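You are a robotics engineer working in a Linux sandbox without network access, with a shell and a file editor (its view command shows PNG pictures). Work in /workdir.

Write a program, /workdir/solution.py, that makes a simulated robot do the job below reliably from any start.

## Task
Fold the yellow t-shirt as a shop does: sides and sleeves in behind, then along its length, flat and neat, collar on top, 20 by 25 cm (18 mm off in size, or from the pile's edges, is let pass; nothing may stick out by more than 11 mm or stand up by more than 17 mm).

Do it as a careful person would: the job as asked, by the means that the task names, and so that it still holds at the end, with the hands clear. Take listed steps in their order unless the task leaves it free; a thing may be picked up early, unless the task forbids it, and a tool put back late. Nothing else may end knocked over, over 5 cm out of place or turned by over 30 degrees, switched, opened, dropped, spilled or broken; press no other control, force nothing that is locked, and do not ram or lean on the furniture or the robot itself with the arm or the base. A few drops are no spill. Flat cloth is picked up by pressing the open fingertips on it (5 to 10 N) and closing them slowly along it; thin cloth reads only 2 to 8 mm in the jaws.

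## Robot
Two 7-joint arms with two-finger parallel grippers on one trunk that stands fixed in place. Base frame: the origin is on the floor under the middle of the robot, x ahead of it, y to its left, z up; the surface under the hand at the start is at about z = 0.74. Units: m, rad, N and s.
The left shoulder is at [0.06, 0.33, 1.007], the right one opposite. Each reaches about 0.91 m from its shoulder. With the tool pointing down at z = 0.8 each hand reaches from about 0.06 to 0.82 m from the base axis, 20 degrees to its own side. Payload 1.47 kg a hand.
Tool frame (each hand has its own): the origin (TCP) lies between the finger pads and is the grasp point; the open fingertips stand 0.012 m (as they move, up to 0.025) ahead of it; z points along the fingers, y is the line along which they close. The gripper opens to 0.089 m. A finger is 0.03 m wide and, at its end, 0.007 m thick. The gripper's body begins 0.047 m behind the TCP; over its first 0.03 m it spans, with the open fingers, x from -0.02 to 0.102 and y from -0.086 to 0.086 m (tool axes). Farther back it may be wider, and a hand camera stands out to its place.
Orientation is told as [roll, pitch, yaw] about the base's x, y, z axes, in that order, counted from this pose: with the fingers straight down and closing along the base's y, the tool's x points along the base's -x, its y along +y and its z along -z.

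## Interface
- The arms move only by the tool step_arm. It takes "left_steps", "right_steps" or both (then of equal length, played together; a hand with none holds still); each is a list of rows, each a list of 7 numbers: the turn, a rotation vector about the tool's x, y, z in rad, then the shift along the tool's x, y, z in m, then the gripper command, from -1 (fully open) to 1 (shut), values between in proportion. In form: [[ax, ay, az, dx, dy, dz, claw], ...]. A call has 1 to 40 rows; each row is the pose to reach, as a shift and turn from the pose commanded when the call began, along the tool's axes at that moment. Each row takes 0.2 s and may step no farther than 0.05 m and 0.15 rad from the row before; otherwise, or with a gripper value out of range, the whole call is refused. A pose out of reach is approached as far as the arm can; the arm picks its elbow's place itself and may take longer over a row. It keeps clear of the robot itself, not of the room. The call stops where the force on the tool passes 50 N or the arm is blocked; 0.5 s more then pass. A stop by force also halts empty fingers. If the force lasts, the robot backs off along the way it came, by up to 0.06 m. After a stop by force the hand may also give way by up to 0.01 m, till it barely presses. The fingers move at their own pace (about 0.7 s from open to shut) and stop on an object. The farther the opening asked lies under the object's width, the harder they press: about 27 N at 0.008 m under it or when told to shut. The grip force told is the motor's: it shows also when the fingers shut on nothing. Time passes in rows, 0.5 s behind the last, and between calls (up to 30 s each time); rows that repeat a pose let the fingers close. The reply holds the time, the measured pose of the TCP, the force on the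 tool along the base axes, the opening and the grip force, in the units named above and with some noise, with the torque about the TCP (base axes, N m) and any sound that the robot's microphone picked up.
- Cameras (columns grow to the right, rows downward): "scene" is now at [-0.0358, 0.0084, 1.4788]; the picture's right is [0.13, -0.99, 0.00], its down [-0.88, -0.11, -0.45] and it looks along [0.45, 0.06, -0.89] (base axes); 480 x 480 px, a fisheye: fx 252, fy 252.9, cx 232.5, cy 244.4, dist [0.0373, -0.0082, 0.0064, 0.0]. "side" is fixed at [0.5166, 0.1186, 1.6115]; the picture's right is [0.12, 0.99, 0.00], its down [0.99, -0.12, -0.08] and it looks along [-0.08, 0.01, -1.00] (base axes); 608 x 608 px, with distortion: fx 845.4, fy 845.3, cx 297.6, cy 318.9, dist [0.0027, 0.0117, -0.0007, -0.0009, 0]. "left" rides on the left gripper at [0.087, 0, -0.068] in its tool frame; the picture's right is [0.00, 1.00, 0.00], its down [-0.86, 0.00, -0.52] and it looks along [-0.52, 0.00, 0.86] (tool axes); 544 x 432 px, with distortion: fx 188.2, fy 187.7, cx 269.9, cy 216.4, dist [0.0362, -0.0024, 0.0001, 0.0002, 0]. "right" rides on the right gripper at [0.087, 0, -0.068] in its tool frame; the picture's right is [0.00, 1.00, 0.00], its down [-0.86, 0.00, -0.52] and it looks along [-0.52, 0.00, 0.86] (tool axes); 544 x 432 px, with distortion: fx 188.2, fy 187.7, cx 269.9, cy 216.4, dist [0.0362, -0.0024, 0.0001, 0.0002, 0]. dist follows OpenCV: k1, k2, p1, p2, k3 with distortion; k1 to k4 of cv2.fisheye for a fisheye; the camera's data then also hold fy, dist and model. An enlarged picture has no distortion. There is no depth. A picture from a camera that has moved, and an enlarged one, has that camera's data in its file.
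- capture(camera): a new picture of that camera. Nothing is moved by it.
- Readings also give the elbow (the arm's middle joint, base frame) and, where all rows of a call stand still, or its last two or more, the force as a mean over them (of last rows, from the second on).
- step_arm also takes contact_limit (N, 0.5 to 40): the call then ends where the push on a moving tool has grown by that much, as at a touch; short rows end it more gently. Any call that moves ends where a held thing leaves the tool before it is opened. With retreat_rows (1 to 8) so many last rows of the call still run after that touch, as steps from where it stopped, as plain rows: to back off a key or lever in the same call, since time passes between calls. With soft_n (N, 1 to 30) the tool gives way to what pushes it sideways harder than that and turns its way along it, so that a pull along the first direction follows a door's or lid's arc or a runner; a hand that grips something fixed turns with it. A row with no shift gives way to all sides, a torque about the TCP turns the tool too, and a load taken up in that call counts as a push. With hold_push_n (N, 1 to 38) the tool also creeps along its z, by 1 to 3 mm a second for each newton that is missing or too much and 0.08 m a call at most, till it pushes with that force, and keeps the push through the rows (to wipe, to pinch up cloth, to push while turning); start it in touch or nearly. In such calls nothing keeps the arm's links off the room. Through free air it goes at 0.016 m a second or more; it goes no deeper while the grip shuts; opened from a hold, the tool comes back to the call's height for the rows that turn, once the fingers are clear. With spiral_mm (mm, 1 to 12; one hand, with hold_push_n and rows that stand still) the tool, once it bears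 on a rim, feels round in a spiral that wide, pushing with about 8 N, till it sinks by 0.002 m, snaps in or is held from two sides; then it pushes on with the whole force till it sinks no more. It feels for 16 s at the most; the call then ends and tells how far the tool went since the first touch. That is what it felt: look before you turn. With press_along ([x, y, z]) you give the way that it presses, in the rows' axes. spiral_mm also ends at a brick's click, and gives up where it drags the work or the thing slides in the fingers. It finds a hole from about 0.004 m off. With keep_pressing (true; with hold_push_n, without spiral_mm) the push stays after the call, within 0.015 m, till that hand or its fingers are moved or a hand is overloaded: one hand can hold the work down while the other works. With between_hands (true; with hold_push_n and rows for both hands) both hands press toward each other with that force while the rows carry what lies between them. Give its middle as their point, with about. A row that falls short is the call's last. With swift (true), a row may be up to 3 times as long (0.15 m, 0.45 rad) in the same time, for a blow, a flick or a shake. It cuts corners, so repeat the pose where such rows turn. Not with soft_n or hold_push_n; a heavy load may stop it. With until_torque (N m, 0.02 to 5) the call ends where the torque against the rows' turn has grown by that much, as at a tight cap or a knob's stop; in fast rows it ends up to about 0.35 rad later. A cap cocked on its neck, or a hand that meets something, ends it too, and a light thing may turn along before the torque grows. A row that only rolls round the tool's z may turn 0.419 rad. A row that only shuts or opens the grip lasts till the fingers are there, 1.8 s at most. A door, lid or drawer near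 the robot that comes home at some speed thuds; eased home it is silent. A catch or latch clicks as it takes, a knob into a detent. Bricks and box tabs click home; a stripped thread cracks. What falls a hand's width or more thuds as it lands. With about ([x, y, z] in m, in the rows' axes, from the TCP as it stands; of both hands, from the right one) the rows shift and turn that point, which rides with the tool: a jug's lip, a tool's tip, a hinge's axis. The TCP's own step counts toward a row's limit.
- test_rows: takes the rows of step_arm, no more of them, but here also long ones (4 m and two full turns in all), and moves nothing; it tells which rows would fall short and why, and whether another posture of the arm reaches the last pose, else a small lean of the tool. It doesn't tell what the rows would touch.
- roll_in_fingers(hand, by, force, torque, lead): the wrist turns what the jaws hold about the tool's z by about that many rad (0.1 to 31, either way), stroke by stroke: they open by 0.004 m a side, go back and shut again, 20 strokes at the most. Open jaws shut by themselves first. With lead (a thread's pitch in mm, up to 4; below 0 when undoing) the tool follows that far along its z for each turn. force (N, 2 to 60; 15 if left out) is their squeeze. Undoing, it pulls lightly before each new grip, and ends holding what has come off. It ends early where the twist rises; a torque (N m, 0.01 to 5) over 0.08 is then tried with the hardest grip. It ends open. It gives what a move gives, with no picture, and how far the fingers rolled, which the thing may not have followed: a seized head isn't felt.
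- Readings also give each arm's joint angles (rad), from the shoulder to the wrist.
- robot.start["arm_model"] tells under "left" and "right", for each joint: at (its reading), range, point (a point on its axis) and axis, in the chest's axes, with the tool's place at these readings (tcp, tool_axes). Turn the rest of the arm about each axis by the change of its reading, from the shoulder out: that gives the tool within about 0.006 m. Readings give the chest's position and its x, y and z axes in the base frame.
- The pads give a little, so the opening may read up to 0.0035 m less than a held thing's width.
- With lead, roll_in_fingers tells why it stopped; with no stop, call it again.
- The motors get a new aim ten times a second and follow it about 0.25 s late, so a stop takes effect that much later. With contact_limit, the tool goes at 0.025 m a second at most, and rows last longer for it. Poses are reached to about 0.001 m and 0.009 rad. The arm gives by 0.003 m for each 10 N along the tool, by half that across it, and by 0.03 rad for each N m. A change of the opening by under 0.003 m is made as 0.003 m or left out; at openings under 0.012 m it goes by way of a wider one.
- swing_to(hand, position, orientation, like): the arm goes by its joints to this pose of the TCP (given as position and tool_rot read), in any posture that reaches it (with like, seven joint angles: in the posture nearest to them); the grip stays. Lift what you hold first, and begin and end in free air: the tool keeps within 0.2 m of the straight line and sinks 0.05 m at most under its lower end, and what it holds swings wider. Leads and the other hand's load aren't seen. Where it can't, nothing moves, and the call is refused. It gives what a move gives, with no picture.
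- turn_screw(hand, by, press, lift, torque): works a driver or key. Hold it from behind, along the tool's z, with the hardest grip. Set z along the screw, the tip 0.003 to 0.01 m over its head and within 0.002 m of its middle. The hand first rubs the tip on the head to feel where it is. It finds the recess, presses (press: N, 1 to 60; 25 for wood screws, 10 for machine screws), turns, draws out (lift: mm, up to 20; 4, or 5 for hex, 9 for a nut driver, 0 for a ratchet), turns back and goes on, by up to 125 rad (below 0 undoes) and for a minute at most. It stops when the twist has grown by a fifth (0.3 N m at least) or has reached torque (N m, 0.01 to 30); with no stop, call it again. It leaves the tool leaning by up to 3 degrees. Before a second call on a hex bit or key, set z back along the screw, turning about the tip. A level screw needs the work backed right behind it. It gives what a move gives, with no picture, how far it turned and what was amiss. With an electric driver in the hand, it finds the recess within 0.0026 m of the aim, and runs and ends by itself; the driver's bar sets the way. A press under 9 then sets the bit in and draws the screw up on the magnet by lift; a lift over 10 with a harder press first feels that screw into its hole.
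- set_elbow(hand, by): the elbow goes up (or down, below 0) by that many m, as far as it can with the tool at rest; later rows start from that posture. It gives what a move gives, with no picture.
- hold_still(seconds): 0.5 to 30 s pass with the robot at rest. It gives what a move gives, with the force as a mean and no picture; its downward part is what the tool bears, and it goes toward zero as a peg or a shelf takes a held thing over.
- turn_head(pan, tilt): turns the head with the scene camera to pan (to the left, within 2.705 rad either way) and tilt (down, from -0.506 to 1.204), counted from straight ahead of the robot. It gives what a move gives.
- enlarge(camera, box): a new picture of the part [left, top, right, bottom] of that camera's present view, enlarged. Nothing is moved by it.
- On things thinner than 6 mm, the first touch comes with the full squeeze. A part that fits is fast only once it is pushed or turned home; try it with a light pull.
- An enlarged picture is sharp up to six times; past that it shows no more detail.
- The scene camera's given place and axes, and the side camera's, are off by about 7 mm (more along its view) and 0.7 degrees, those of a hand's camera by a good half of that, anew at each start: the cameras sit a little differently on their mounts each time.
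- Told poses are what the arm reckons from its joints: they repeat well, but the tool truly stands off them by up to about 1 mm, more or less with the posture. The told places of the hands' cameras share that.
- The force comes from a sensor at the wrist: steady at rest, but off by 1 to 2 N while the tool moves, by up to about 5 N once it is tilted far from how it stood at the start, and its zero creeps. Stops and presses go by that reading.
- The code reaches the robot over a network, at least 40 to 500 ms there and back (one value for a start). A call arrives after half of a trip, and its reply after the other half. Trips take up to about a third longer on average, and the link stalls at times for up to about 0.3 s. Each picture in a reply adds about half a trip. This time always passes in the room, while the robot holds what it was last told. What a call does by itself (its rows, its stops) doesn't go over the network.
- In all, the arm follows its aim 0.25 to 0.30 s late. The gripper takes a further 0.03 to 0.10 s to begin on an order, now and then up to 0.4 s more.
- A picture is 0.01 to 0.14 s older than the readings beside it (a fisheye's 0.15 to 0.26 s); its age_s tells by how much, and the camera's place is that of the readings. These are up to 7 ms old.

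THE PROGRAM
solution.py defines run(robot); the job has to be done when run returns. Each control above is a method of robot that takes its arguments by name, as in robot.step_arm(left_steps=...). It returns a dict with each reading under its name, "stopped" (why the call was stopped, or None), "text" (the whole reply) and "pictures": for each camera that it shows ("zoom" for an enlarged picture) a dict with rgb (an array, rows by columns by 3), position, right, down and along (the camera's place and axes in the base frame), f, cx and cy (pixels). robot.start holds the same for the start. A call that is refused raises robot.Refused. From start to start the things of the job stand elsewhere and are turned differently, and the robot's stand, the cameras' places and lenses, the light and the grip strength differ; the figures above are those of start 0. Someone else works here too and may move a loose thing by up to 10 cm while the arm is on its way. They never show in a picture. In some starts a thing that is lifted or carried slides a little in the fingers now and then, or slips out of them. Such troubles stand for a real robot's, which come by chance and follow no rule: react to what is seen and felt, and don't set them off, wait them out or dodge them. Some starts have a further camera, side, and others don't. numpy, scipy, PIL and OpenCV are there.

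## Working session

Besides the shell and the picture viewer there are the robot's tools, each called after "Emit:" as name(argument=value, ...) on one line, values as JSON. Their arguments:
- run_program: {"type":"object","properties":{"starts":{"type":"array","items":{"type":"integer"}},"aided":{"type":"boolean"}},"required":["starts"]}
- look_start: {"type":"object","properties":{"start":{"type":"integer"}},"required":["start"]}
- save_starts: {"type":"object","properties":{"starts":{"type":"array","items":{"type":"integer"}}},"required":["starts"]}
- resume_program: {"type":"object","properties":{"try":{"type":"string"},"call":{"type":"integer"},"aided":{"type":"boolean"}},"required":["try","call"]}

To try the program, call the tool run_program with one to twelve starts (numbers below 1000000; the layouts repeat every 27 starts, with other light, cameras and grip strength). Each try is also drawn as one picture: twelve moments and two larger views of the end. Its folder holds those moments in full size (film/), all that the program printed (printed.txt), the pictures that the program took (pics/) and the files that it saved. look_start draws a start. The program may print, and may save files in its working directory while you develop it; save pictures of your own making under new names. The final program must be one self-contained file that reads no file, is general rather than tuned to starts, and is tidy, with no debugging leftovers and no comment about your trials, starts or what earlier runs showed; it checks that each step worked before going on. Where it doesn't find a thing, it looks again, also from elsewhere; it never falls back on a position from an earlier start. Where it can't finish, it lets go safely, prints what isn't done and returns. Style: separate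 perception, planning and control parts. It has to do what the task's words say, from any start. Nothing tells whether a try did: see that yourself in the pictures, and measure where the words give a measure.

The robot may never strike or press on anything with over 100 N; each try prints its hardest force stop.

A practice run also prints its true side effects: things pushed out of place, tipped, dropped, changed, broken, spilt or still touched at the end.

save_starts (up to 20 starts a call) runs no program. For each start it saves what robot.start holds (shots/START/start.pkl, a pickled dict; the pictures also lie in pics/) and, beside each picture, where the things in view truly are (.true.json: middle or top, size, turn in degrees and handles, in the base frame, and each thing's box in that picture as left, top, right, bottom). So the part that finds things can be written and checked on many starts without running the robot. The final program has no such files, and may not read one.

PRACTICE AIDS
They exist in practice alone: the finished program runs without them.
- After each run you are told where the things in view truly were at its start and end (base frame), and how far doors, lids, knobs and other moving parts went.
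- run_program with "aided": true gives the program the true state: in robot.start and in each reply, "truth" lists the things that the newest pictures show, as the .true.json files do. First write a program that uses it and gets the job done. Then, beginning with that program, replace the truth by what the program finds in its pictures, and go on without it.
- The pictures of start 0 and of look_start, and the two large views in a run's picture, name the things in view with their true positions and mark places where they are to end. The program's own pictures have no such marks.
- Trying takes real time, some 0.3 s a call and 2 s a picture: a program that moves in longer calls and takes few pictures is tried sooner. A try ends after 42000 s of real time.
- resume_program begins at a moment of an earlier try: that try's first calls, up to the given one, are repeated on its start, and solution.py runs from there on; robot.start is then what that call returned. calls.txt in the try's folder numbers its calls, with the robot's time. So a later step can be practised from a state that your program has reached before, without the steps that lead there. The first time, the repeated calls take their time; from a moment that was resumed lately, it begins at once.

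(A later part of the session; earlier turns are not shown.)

View /workdir/dev/t.png

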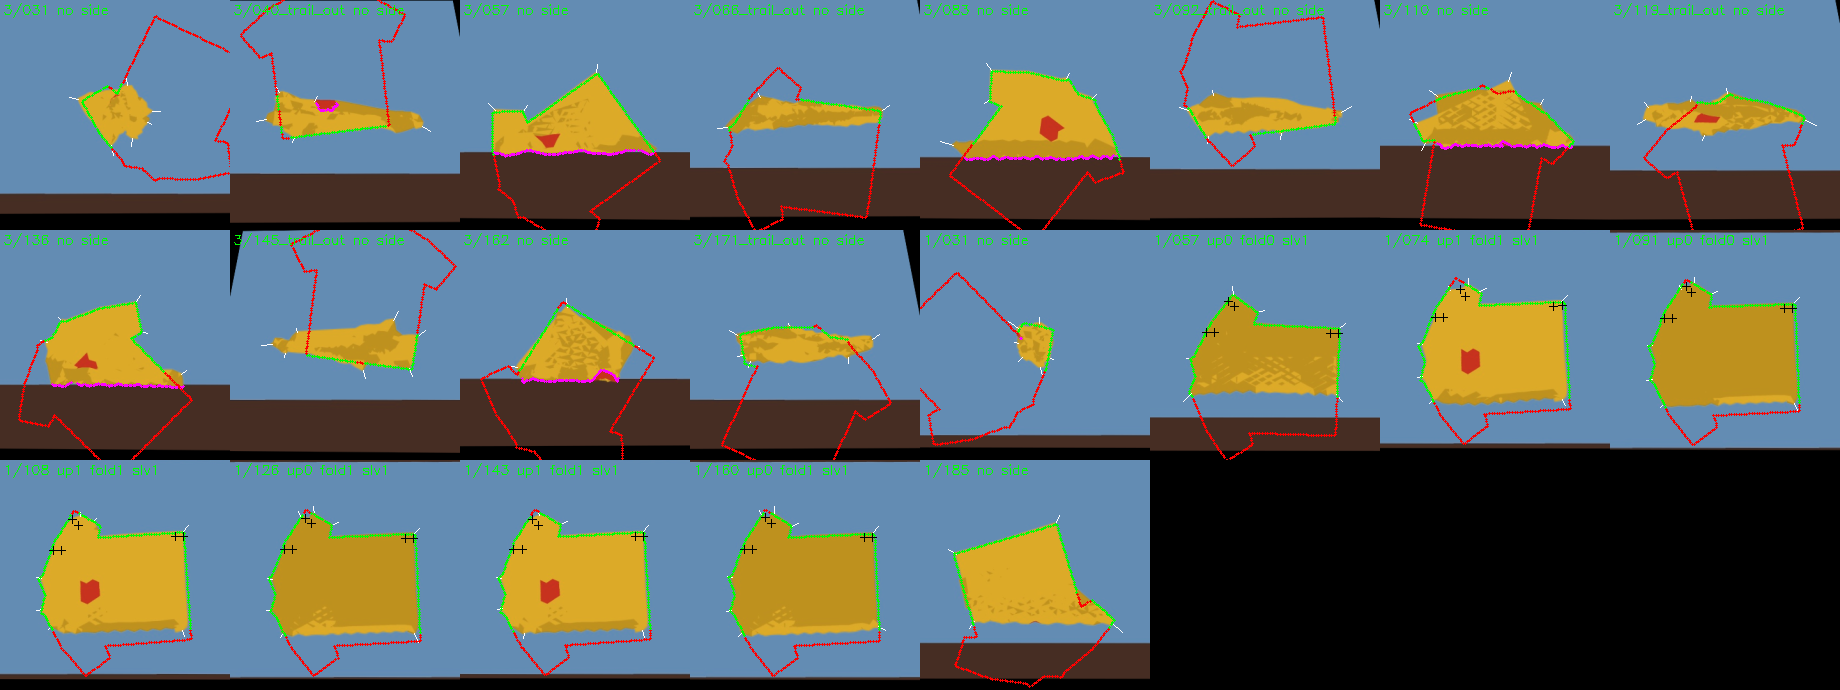

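```bash
cd /workdir; cat solution.py; ls dev; ls; wc -l dev/prog.py
```

```text
import sys,os
sys.path.insert(0,'/workdir/dev')
import wrap
def run(robot):
    k=int(os.getcwd().split('start')[-1])
    wrap.run(robot,dict(HEM_RISE=(0.025,0.04)[k%2],LENGTH_ARC=(0.11,0.15,0.19)[k%3],SIDE_ARC=(0.55,0.75)[k//2%2]),limit=245)
__pycache__
build.py
ctl.py
dec.py
dry.py
e1.py
e2.py
e3.py
e4.py
ed.py
faces.pk
flat.py
geo.py
hang.py
m_scene.png
m_side.png
mm.sh
mock.py
mont0.py
pat.py
prog.py
red.py
red2.py
seq.py
sheet.py
solution_batch.py
src_009
stub.py
t.png
t1.py
t2.py
t3.py
t4.py
tfit.py
tmock.py
view.py
wave2
widths.py
wrap.py
dev
pics
runs
shots
solution.py
src
start0
1174 dev/prog.py
```

Emit:
run_program(starts=[40,41,42,43,44,45,46,47,48,49,50,66], aided=true)

```text
start 40: the program ran to its end; ended at 253 s after 118 calls; force stops 0; side effects: school tee is still touched; picture: runs/010_start40/film.png
truly, at the start (base frame, m): yellow t-shirt middle [0.577, 0.06, 0.766], its own corners (two of the hem, then the upper outer ends) [[0.518, 0.049, 0.746], [0.554, 0.09, 0.742], [0.58, 0.025, 0.741], [0.606, 0.203, 0.747]], the middle of its top edge [0.624, 0.089, 0.742], 20% lying open
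truly, at the end (base frame, m): yellow t-shirt middle [0.539, 0.071, 0.752], its own corners (two of the hem, then the upper outer ends) [[0.489, 0.334, 0.742], [0.463, 0.132, 0.741], [0.555, -0.215, 0.771], [0.538, 0.282, 0.753]], the middle of its top edge [0.62, 0.036, 0.742], 41% lying open
open_out@50 open_out@110 open_out@177 open_out@235 LIMIT end 251.6

start 41: the program ran to its end; ended at 247 s after 119 calls; force stops 0; side effects: school tee is still touched; picture: runs/010_start41/film.png
truly, at the start (base frame, m): yellow t-shirt middle [0.593, 0.19, 0.766], its own corners (two of the hem, then the upper outer ends) [[0.539, 0.165, 0.746], [0.563, 0.213, 0.742], [0.604, 0.157, 0.741], [0.586, 0.336, 0.747]], the middle of its top edge [0.632, 0.23, 0.742], 20% lying open
truly, at the end (base frame, m): yellow t-shirt middle [0.855, -0.066, 1.114], its own corners (two of the hem, then the upper outer ends) [[0.861, -0.309, 1.218], [0.829, -0.196, 1.077], [0.828, 0.133, 1.185], [0.882, -0.138, 0.9]], the middle of its top edge [0.822, 0.097, 1.026], 16% lying open
open_out@47 open_out@104 first@168 open_out@202 LIMIT end 246.0

start 42: the program ran to its end; ended at 246 s after 135 calls; force stops 0; side effects: school tee is still touched; picture: runs/010_start42/film.png
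truly, at the start (base frame, m): yellow t-shirt middle [0.575, -0.024, 0.766], its own corners (two of the hem, then the upper outer ends) [[0.517, -0.039, 0.746], [0.549, 0.004, 0.742], [0.58, -0.058, 0.741], [0.593, 0.121, 0.747]], the middle of its top edge [0.62, 0.009, 0.742], 20% lying open
truly, at the end (base frame, m): yellow t-shirt middle [0.534, -0.03, 0.746], its own corners (two of the hem, then the upper outer ends) [[0.651, 0.192, 0.745], [0.44, 0.206, 0.753], [0.501, -0.16, 0.745], [0.773, -0.152, 0.741]], the middle of its top edge [0.508, -0.234, 0.743], 74% lying open
open_out@38 open_out@91 open_out@149 flip@204 first@234 LIMIT end 245.2

start 43: the program ran to its end; ended at 247 s after 129 calls; force stops 0; side effects: school tee is still touched; picture: runs/010_start43/film.png
truly, at the start (base frame, m): yellow t-shirt middle [0.568, 0.126, 0.766], its own corners (two of the hem, then the upper outer ends) [[0.521, 0.091, 0.746], [0.535, 0.143, 0.742], [0.586, 0.096, 0.741], [0.532, 0.268, 0.747]], the middle of its top edge [0.598, 0.173, 0.742], 20% lying open
truly, at the end (base frame, m): yellow t-shirt middle [0.855, 0.076, 1.081], its own corners (two of the hem, then the upper outer ends) [[0.807, -0.011, 1.05], [0.808, -0.14, 1.151], [0.874, -0.043, 0.856], [0.838, 0.333, 1.208]], the middle of its top edge [0.87, 0.223, 0.958], 20% lying open
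open_out@42 open_out@92 open_out@143 open_out@207 LIMIT end 246.6

start 44: the program ran to its end; ended at 246 s after 126 calls; force stops 0; side effects: school tee is still touched; picture: runs/010_start44/film.png
truly, at the start (base frame, m): yellow t-shirt middle [0.566, -0.004, 0.766], its own corners (two of the hem, then the upper outer ends) [[0.507, -0.011, 0.746], [0.545, 0.027, 0.742], [0.566, -0.039, 0.741], [0.606, 0.137, 0.747]], the middle of its top edge [0.615, 0.022, 0.742], 21% lying open
truly, at the end (base frame, m): yellow t-shirt middle [0.552, 0.067, 0.75], its own corners (two of the hem, then the upper outer ends) [[0.473, 0.325, 0.742], [0.491, 0.09, 0.742], [0.565, -0.207, 0.762], [0.638, 0.269, 0.745]], the middle of its top edge [0.545, 0.018, 0.742], 47% lying open
open_out@44 open_out@100 open_out@156 open_out@214 LIMIT end 245.2

start 45: the program ran to its end; ended at 246 s after 128 calls; force stops 0; side effects: none; picture: runs/010_start45/film.png
truly, at the start (base frame, m): yellow t-shirt middle [0.464, -0.08, 0.766], its own corners (two of the hem, then the upper outer ends) [[0.409, -0.101, 0.746], [0.437, -0.055, 0.742], [0.473, -0.114, 0.741], [0.469, 0.066, 0.747]], the middle of its top edge [0.506, -0.043, 0.742], 21% lying open
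truly, at the end (base frame, m): yellow t-shirt middle [0.521, -0.041, 0.745], its own corners (two of the hem, then the upper outer ends) [[0.677, 0.203, 0.752], [0.457, 0.217, 0.752], [0.492, -0.157, 0.745], [0.731, -0.147, 0.745]], the middle of its top edge [0.481, -0.251, 0.742], 77% lying open
open_out@42 open_out@96 open_out@153 flip@206 first@241 LIMIT end 245.2

start 46: the program ran to its end; ended at 247 s after 138 calls; force stops 0; side effects: none; picture: runs/010_start46/film.png
truly, at the start (base frame, m): yellow t-shirt middle [0.579, -0.029, 0.766], its own corners (two of the hem, then the upper outer ends) [[0.526, -0.055, 0.746], [0.549, -0.007, 0.742], [0.591, -0.061, 0.741], [0.569, 0.117, 0.747]], the middle of its top edge [0.617, 0.012, 0.742], 20% lying open
truly, at the end (base frame, m): yellow t-shirt middle [0.499, -0.104, 0.75], its own corners (two of the hem, then the upper outer ends) [[0.449, 0.132, 0.758], [0.6, 0.133, 0.742], [0.449, -0.17, 0.778], [0.491, -0.229, 0.747]], the middle of its top edge [0.519, -0.312, 0.742], 49% lying open
open_out@39 open_out@92 open_out@145 first@197 second_side@227 LIMIT end 246.3

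start 47: the program ran to its end; ended at 232 s after 126 calls; force stops 0; side effects: none; picture: runs/010_start47/film.png
truly, at the start (base frame, m): yellow t-shirt middle [0.529, 0.04, 0.766], its own corners (two of the hem, then the upper outer ends) [[0.469, 0.038, 0.746], [0.51, 0.072, 0.742], [0.526, 0.005, 0.741], [0.579, 0.177, 0.747]], the middle of its top edge [0.58, 0.062, 0.742], 20% lying open
truly, at the end (base frame, m): yellow t-shirt middle [0.506, 0.041, 0.755], its own corners (two of the hem, then the upper outer ends) [[0.459, 0.136, 0.746], [0.57, 0.133, 0.747], [0.615, 0.016, 0.755], [0.529, 0.072, 0.766]], the middle of its top edge [0.511, 0.156, 0.742], 25% lying open
open_out@42 flip@96 first@129 second_side@160 length@189 end 231.7 folded to 0.194 by 0.235 m, stick-out 0.016

start 48: the program ran to its end; ended at 245 s after 165 calls; force stops 0; side effects: none; picture: runs/010_start48/film.png
truly, at the start (base frame, m): yellow t-shirt middle [0.509, 0.091, 0.766], its own corners (two of the hem, then the upper outer ends) [[0.451, 0.078, 0.746], [0.485, 0.12, 0.742], [0.514, 0.057, 0.741], [0.532, 0.236, 0.747]], the middle of its top edge [0.555, 0.123, 0.742], 20% lying open
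truly, at the end (base frame, m): yellow t-shirt middle [0.509, 0.091, 0.766], its own corners (two of the hem, then the upper outer ends) [[0.451, 0.078, 0.746], [0.485, 0.12, 0.742], [0.514, 0.057, 0.741], [0.532, 0.236, 0.747]], the middle of its top edge [0.555, 0.123, 0.742], 20% lying open
open_out@38 let_go@41 open_out@48 let_go@50 open_out@55 let_go@58 open_out@65 let_go@68 open_out@74 let_go@77 open_out@84 let_go@86 open_out@92 let_go@97 open_out@104 let_go@107 open_out@114 let_go@117 open_out@124 let_go@126 open_out@133 let_go@136 open_out@142 let_go@145 open_out@150 let_go@152 open_out@159 let_go@165 open_out@172 let_go@175 open_out@182 let_go@185 open_out@192 let_go@194 open_out@201 let_go@204 open_out@210 let_go@212 open_out@219 let_go@222 open_out@229 let_go@235 open_out@240 let_go@243 LIMIT end 245.1

start 49: the program ran to its end; ended at 232 s after 132 calls; force stops 0; side effects: none; picture: runs/010_start49/film.png
truly, at the start (base frame, m): yellow t-shirt middle [0.549, 0.141, 0.766], its own corners (two of the hem, then the upper outer ends) [[0.498, 0.11, 0.746], [0.517, 0.16, 0.742], [0.564, 0.109, 0.741], [0.526, 0.285, 0.747]], the middle of its top edge [0.583, 0.185, 0.742], 20% lying open
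truly, at the end (base frame, m): yellow t-shirt middle [0.483, -0.034, 0.753], its own corners (two of the hem, then the upper outer ends) [[0.572, -0.139, 0.749], [0.464, -0.136, 0.743], [0.528, -0.078, 0.76], [0.472, 0.019, 0.753]], the middle of its top edge [0.507, -0.159, 0.743], 27% lying open
open_out@38 open_out@88 first@141 second_side@171 length@195 end 231.9 folded to 0.202 by 0.239 m, stick-out 0.005

start 50: the program ran to its end; ended at 248 s after 122 calls; force stops 0; side effects: none; picture: runs/010_start50/film.png
truly, at the start (base frame, m): yellow t-shirt middle [0.491, -0.022, 0.766], its own corners (two of the hem, then the upper outer ends) [[0.443, -0.056, 0.746], [0.458, -0.005, 0.742], [0.508, -0.052, 0.741], [0.458, 0.12, 0.747]], the middle of its top edge [0.522, 0.024, 0.742], 20% lying open
truly, at the end (base frame, m): yellow t-shirt middle [0.501, -0.03, 0.749], its own corners (two of the hem, then the upper outer ends) [[0.541, 0.177, 0.742], [0.432, 0.165, 0.755], [0.496, -0.151, 0.763], [0.738, -0.092, 0.741]], the middle of its top edge [0.491, -0.235, 0.759], 58% lying open
open_out@45 open_out@103 open_out@162 flip@218 LIMIT end 247.3

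start 66: the program ran to its end; ended at 247 s after 130 calls; force stops 0; side effects: school tee is still touched; picture: runs/010_start66/film.png
truly, at the start (base frame, m): yellow t-shirt middle [0.655, 0.139, 0.766], its own corners (two of the hem, then the upper outer ends) [[0.613, 0.095, 0.746], [0.619, 0.149, 0.742], [0.677, 0.112, 0.741], [0.594, 0.272, 0.747]], the middle of its top edge [0.676, 0.19, 0.742], 20% lying open
truly, at the end (base frame, m): yellow t-shirt middle [0.862, 0.079, 1.089], its own corners (two of the hem, then the upper outer ends) [[0.882, 0.256, 0.86], [0.868, -0.07, 0.847], [0.829, -0.169, 1.206], [0.851, 0.328, 1.232]], the middle of its top edge [0.832, 0.069, 1.138], 14% lying open
open_out@42 open_out@92 open_out@150 open_out@206 LIMIT end 245.9
```

```bash
cd /workdir; cat dev/prog.py | sed -n 1,420p
```

```text
"""Fold a t-shirt as a shop does, with two arms and the cameras on the head and hands.

The heap is opened by hanging it from its corners. Taken by a shoulder and a hem
corner, the shirt is laid face down, which also folds one side in. The other side is
folded over it, and last the collar end over the hem end.

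Parts: perception (pictures to outlines), planning (outlines to poses), control (poses
to robot calls) and the job itself. Units are m, rad and N, in the robot's base frame.
"""
from contextlib import suppress
from dataclasses import dataclass, replace

import cv2
import numpy as np
from scipy.ndimage import gaussian_filter1d, maximum_filter1d
from scipy.optimize import least_squares
from scipy.spatial import cKDTree
from scipy.spatial.transform import Rotation

HANDS = ("left", "right")
SIDE = {"left": 1, "right": -1}
OTHER = {"left": "right", "right": "left"}
NOMINAL_TABLE_Z = 0.74
FOLDED_WIDTH, FOLDED_LENGTH = 0.20, 0.25
SIZE_TOLERANCE, STICK_OUT_TOLERANCE = 0.018, 0.011


class Setback(Exception):
    """A step did not work; the shirt has to be looked at afresh."""


def unit(v):
    v = np.asarray(v, float)
    return v / (np.linalg.norm(v, axis=-1, keepdims=True) + 1e-12)


def heading(angle):
    return np.array([np.cos(angle), np.sin(angle)])


def angle_of(v):
    return float(np.arctan2(v[1], v[0]))


def turn_2d(angle):
    return np.column_stack([heading(angle), heading(angle + np.pi / 2)])


def wrap(angle, period=2 * np.pi):
    return (angle + period / 2) % period - period / 2


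def distance(a, b):
    return np.linalg.norm(np.asarray(a) - np.asarray(b), axis=-1)


# ======================================================================================
# Perception
# ======================================================================================

def project(picture, points):
    """Pixels at which base-frame points show in a picture."""
    offset = np.asarray(points, float) - picture["position"]
    x, y, z = (offset @ np.asarray(picture[axis]) for axis in ("right", "down", "along"))
    k = picture.get("dist")
    if picture.get("model") == "fisheye":
        radius = np.hypot(x, y) + 1e-12
        angle = np.arctan2(radius, z)
        scale = angle * np.polyval([*k[::-1], 1.0], angle ** 2) / radius
        u, v = x * scale, y * scale
    else:
        u, v = x / np.maximum(z, 1e-3), y / np.maximum(z, 1e-3)
        if k is not None:
            r2 = np.minimum(u * u + v * v, 6.0)
            gain = np.polyval([k[4], k[1], k[0], 1.0], r2)
            u, v = (u * gain + 2 * k[2] * u * v + k[3] * (r2 + 2 * u * u),
                    v * gain + 2 * k[3] * u * v + k[2] * (r2 + 2 * v * v))
    return np.stack([picture["f"] * u + picture["cx"],
                     picture.get("fy", picture["f"]) * v + picture["cy"]], -1)


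def camera_axes(picture):
    return np.column_stack([picture[axis] for axis in ("right", "down", "along")])


def corrected(picture, mount_error):
    """The picture with its camera turned and shifted on its mount (in its own axes)."""
    axes = camera_axes(picture)
    right, down, along = (axes @ Rotation.from_rotvec(mount_error[:3]).as_matrix()).T
    return dict(picture, right=right, down=down, along=along,
                position=picture["position"] + axes @ mount_error[3:])


def largest_part(mask):
    count, labels, stats, _ = cv2.connectedComponentsWithStats(mask.astype(np.uint8))
    if count < 2:
        return np.zeros(mask.shape, bool)
    return labels == 1 + np.argmax(stats[1:, cv2.CC_STAT_AREA])


def morph(mask, operation, size):
    kernel = cv2.getStructuringElement(cv2.MORPH_ELLIPSE, (size, size))
    return cv2.morphologyEx(mask.astype(np.uint8), operation, kernel) > 0


class TopView:
    """A picture redrawn as a map of a level plane: rows run along x, columns along y."""

    def __init__(self, picture, z, centre, half_size, cell=0.002):
        self.cell = cell
        self.origin = np.asarray(centre[:2], float) - half_size
        rows, columns = np.broadcast_to(2 * np.asarray(half_size) / cell, 2).astype(int)
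        xy = self.place(np.moveaxis(np.indices((rows, columns)), 0, -1))
        pixels = project(picture, np.dstack([xy, np.full((rows, columns), z)])).astype(np.float32)
        self.rgb = cv2.remap(picture["rgb"], pixels, None, cv2.INTER_LINEAR)
        smooth = cv2.GaussianBlur(self.rgb.astype(np.float32), (0, 0), 0.8)
        red, green, blue = np.moveaxis(smooth, -1, 0)
        total = red + green + blue + 20
        self.yellow = ((green - blue) / total > 0.17) & (green > 0.55 * red) & (total > 100)
        # Shade turns the cloth redder as well as darker; the second term takes that out.
        self.redness = (red - green) / (red + green + 10) + 0.13 * np.log(red + 10)
        self.blueness = (blue - red) / total
        self.mat = (self.blueness > 0.04) & (total > 130)

    def place(self, cells):
        return self.origin + np.asarray(cells, float) * self.cell

    def sample(self, layer, points):
        cells = np.round((np.asarray(points) - self.origin) / self.cell).astype(int)
        cells = np.clip(cells, 0, np.array(layer.shape) - 1)
        return layer[cells[..., 0], cells[..., 1]]


@dataclass
class Table:
    near: float
    far: float
    z: float = NOMINAL_TABLE_Z


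def find_table(picture):
    """The table's near and far edges, roughly, or None."""
    view = TopView(picture, NOMINAL_TABLE_Z, (0.75, 0.0), (0.65, 0.9), cell=0.004)
    top = view.place(np.argwhere(largest_part(morph(view.mat, cv2.MORPH_OPEN, 5))))
    if len(top) * view.cell ** 2 < 0.2:
        return None
    return Table(*np.percentile(top[:, 0], [0.5, 99.5]))


def table_edge_points(picture, table, edge_x, outward):
    """Points of the mat's near (outward -1) or far (+1) edge, as this picture places them."""
    view = TopView(picture, table.z, (edge_x, picture["position"][1]), (0.07, 0.4), cell=0.001)
    points = []
    for column in range(5, view.mat.shape[1] - 5, 10):
        profile = view.blueness[:, column - 3:column + 4].mean(1)
        drop = -outward * gaussian_filter1d(profile, 2.5, order=1)
        row = 12 + int(np.argmax(drop[12:-12]))
        inside, outside = profile[row - 8 * outward], profile[row + 8 * outward]
        if inside > 0.04 and outside < -0.04 and not view.yellow[row + 8 * outward, column]:
            points.append([*view.place((row, column)), table.z])
    return np.reshape(points, (-1, 3))


def calibrate_mounts(pictures, table):
    """How each hand's camera sits on its mount: all views must agree on the table's edges.

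    Returns the mount errors by hand and the table with its edges refined."""
    sights = []
    for hand, picture in pictures:
        for edge, (edge_x, outward) in enumerate([(table.near, -1), (table.far, 1)]):
            points = table_edge_points(picture, table, edge_x, outward)
            if len(points) >= 12:
                rays = (points - picture["position"]) @ camera_axes(picture)
                sights.append((HANDS.index(hand), edge, picture, rays))
    spread = np.tile([0.007] * 3 + [0.004] * 3, 2)

    def misfit(x):
        parts = [x[:12] / spread, (x[12:14] - [table.near, table.far]) / 0.05, x[14:] / 0.05]
        for hand, edge, picture, rays in sights:
            camera = corrected(picture, x[6 * hand:6 * hand + 6])
            rays, eye = rays @ camera_axes(camera).T, camera["position"]
            hits = eye + rays * (table.z - eye[2]) / rays[:, 2:]
            off = hits[:, 0] - x[12 + edge] - x[14 + edge] * hits[:, 1]
            parts.append(off / (0.003 + 0.006 * distance(hits, eye)))
        return np.concatenate(parts)

    first = np.r_[np.zeros(12), table.near, table.far, 0, 0]
    x = least_squares(misfit, first, loss="soft_l1", x_scale=0.01).x
    if np.abs(x[:12] / spread).max() > 4:
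        x = first
    return {"left": x[:6], "right": x[6:12]}, Table(x[12], x[13], table.z)


def resample(polygon, spacing):
    """Evenly spaced points of a closed polygon, counter-clockwise, with outward normals."""
    polygon = np.asarray(polygon, float)
    if cv2.contourArea(polygon.astype(np.float32), True) < 0:
        polygon = polygon[::-1]
    closed = np.vstack([polygon, polygon[:1]])
    run = np.r_[0, np.cumsum(distance(closed[1:], closed[:-1]))]
    marks = np.linspace(0, run[-1], max(8, int(run[-1] / spacing)), endpoint=False)
    points = np.column_stack([np.interp(marks, run, axis) for axis in closed.T])
    tangents = unit(gaussian_filter1d(points, 0.006 / spacing, axis=0, order=1, mode="wrap"))
    return points, tangents[:, ::-1] * [1, -1]


@dataclass
class Corner:
    point: np.ndarray
    outward: np.ndarray
    bend: float


class Outline:
    """The shirt's border in one view. Only where the table shows beside it is it `sure`."""
    SPACING = 0.004

    def __init__(self, view, mask):
        contours, _ = cv2.findContours(mask.astype(np.uint8), cv2.RETR_EXTERNAL,
                                       cv2.CHAIN_APPROX_NONE)
        border = max(contours, key=len)
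        self.view = view
        self.mask = cv2.fillPoly(np.zeros(mask.shape, np.uint8), [border], 1) > 0
        self.filling = view.place(np.argwhere(self.mask))
        self.area = len(self.filling) * view.cell ** 2
        self.centre = self.filling.mean(0)
        self.points, self.normals = resample(view.place(border[:, 0, ::-1]), self.SPACING)
        self.sure = np.any([view.sample(view.mat, self.points + gap * self.normals)
                            for gap in (0.005, 0.009, 0.014, 0.02)], axis=0)

    def corners(self, least_bend=0.6):
        """Places where the border bends outward sharply."""
        before = unit(self.points - np.roll(self.points, 7, 0))
        after = unit(np.roll(self.points, -7, 0) - self.points)
        bend = np.arctan2(before[:, 0] * after[:, 1] - before[:, 1] * after[:, 0],
                          (before * after).sum(1))
        peaks = (bend == maximum_filter1d(bend, 13, mode="wrap")) & (bend > least_bend)
        clear = ~maximum_filter1d(~self.sure, 5, mode="wrap")
        return [Corner(self.points[i], unit(before[i] - after[i]), bend[i])
                for i in np.flatnonzero(peaks & clear)]

    def corner_near(self, point, radius, least_bend=0.6):
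        near = [c for c in self.corners(least_bend) if distance(c.point, point) < radius]
        return min(near, key=lambda c: distance(c.point, point), default=None)

    def crossing(self, point, outward, radius):
        """Where the line through a point along `outward` leaves the shirt, or None."""
        along, across = ((self.points - point) @ turn_2d(angle_of(outward))).T
        near = (self.sure & (np.abs(across) < 0.012) & (np.abs(along) < radius)
                & (self.normals @ outward > 0.3))
        return point + outward * np.median(along[near]) if near.any() else None

    def shows_print(self, place):
        """Whether the cloth round a place bears the red print of the shirt's front."""
        inner = morph(self.mask, cv2.MORPH_ERODE, 9)
        cells = np.argwhere(inner)
        redness = self.view.redness[inner][distance(self.view.place(cells), place) < 0.075]
        return len(redness) > 0 and np.sum(redness > np.median(redness) + 0.06) * self.view.cell ** 2 > 5e-5


def find_outline(picture, z, centre, half_size, cell=0.002):
    view = TopView(picture, z, centre, half_size, cell)
    mask = largest_part(morph(morph(view.yellow, cv2.MORPH_OPEN, 3), cv2.MORPH_CLOSE, 3))
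    return Outline(view, mask) if mask.sum() * cell ** 2 > 0.001 else None


# The shirt's pattern: u across from its middle, v along from the top of the collar.
HALF_PATTERN = np.array([(0.0, 0.017), (0.053, 0.0), (0.063, 0.012), (0.165, 0.057), (0.26, 0.126),
                         (0.207, 0.205), (0.17, 0.195), (0.168, 0.464), (0.0, 0.464)])
PRINT_MIDDLE = (0.0, 0.16)
SHOULDER, SLEEVE_TIP, HEM_CORNER = HALF_PATTERN[[3, 4, 7]]
PATTERN, PATTERN_NORMALS = resample(np.vstack([HALF_PATTERN, HALF_PATTERN[-2:0:-1] * [-1, 1]]), 0.008)


@dataclass
class Fit:
    """The pattern laid over an outline, and which of its points the outline bears out."""
    angle: float
    origin: np.ndarray
    matched: np.ndarray

    def direction(self, uv):
        return np.asarray(uv, float) @ turn_2d(self.angle).T

    def place(self, uv):
        return self.origin + self.direction(uv)

    def local(self, xy):
        return (np.asarray(xy) - self.origin) @ turn_2d(self.angle)

    @property
    def far_side(self):
        """The sign of u on the side away from the robot."""
        return 1 if np.cos(self.angle) > 0 else -1

    def share(self, side, u_range, v_range):
        """How much of that stretch of the pattern's border is borne out."""
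        u, v = PATTERN[:, 0] * side, PATTERN[:, 1]
        part = (u_range[0] <= u) & (u <= u_range[1]) & (v_range[0] <= v) & (v <= v_range[1])
        return self.matched[part].mean()


def refine_fit(points, normals, angle, origin):
    """Pull the pattern onto border points that are near and face the same way."""
    tree = cKDTree(np.hstack([points, 0.022 * normals]))
    for radius in (0.03, 0.025, 0.02, 0.02, 0.016, 0.016, 0.016):
        turn = turn_2d(angle)
        placed, facing = origin + PATTERN @ turn.T, PATTERN_NORMALS @ turn.T
        gap, nearest = tree.query(np.hstack([placed, 0.022 * facing]))
        matched = gap < radius
        arm, normal = placed[matched] - origin, facing[matched]
        slopes = np.column_stack([normal, arm[:, 0] * normal[:, 1] - arm[:, 1] * normal[:, 0]])
        misses = ((points[nearest[matched]] - placed[matched]) * normal).sum(1)
        step = np.linalg.solve(slopes.T @ slopes + np.diag([0.5, 0.5, 0.02]), slopes.T @ misses)
        origin, angle = origin + step[:2], angle + step[2]
    return Fit(wrap(angle), origin, matched)


def fit_pattern(outline):
    """The best placing of the pattern on a shirt that lies at least partly flat, or None."""
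    points, normals = outline.points[outline.sure], outline.normals[outline.sure]
    if len(points) < 30:
        return None
    guesses = []
    for angle in np.arange(-np.pi, np.pi, 0.1):
        turn = turn_2d(angle)
        i, j = np.nonzero(PATTERN_NORMALS @ turn.T @ normals[::2].T > 0.96)
        origins = points[::2][j] - PATTERN[i] @ turn.T - outline.centre
        votes, xs, ys = np.histogram2d(*origins.T, bins=80, range=[(-0.6, 0.6)] * 2)
        votes = cv2.GaussianBlur(votes, (3, 3), 0.7)
        row, column = np.unravel_index(np.argmax(votes), votes.shape)
        guesses.append((votes.max(), angle, outline.centre + [xs[row], ys[column]] + 0.0075))
    guesses.sort(key=lambda guess: -guess[0])
    fits = [refine_fit(points, normals, angle, origin) for _, angle, origin in guesses[:14]]
    return max(fits, key=lambda fit: fit.matched.sum())


@dataclass
class Box:
    """A rectangle about a folded shirt; `along` points from the collar's end to the other."""
    centre: np.ndarray
    along: np.ndarray
    width: float
    length: float
    stick_out: float

    @property
    def across(self):
        """Square to `along`, away from the robot."""
        across = self.along[::-1] * [1, -1]
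        return across if across[0] > 0 else -across


def fit_box(outline, rough_along):
    """The rectangle that the long sides of a folded shirt run along."""
    angle = angle_of(rough_along)
    for _ in range(3):
        local = (outline.points - outline.centre) @ turn_2d(angle)
        facing = outline.normals @ heading(angle + np.pi / 2)
        sides = [local[side * facing > 0.85] for side in (-1, 1)]
        if min(map(len, sides)) < 10:
            return None
        angle += np.mean([np.polyfit(*side.T, 1)[0] for side in sides])
    low, high = (np.median(side[:, 1]) for side in sides)
    first, last = np.percentile(local[:, 0], [1, 99])
    centre = outline.centre + turn_2d(angle) @ [(first + last) / 2, (low + high) / 2]
    stick_out = max(local[:, 1].max() - high, low - local[:, 1].min())
    return Box(centre, heading(angle), high - low, last - first, stick_out)


# ======================================================================================
# Planning
# ======================================================================================
# A pose is [x, y, z, yaw, lean x, lean y, opening]. x, y, z lie midway between the
# fingertips. At yaw 0 the fingers close along y and the camera is on the far side. The
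# lean is the level direction in which the fingers point, times their angle from plumb.

YAW, LEAN, OPENING = 3, slice(4, 6), 6
FULL_OPENING, PINCH_OPENING = 0.089, 0.045
PINCH_TILT = 0.06  # brings the outer finger down on the table while the inner one is on cloth
FINGERS_DOWN = np.diag([1.0, -1.0, -1.0])
CAMERA_IN_TOOL = np.array([0.087, 0.0, -0.068])
WRIST_REACH, MOST_LEAN = 0.63, 0.95


def tool_axes(pose):
    lean = Rotation.from_rotvec([pose[5], -pose[4], 0.0])
    return (lean * Rotation.from_rotvec([0.0, 0.0, pose[YAW]])).as_matrix() @ FINGERS_DOWN


def tips_ahead(opening):
    """How far the fingertips stand ahead of the TCP; they swing on links."""
    return np.sqrt(0.055 ** 2 - (opening / 2 - 0.0089) ** 2) - 0.030


def tcp_of(pose):
    return pose[:3] - tool_axes(pose)[:, 2] * tips_ahead(pose[OPENING])


def shoulder_of(hand):
    return np.array([0.06, 0.33 * SIDE[hand], 1.007])


def bearing(hand, point):
    return angle_of(np.asarray(point[:2]) - shoulder_of(hand)[:2])


def in_reach(hand, pose, spare=0.0):
    fingers = tool_axes(pose)[:, 2]
    wrist = tcp_of(pose) - 0.247 * fingers - shoulder_of(hand)
    axial = wrist @ fingers
    return np.hypot(axial, np.linalg.norm(wrist - axial * fingers) - 0.076) < WRIST_REACH - spare


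def make_pose(xy, z, yaw=0.0, lean=(0.0, 0.0), opening=0.0):
    return np.array([*xy[:2], z, yaw, *lean, opening], float)


def shifted(pose, xy=(0.0, 0.0), up=0.0, opening=None):
    moved = pose + [*xy, up, 0, 0, 0, 0]
```

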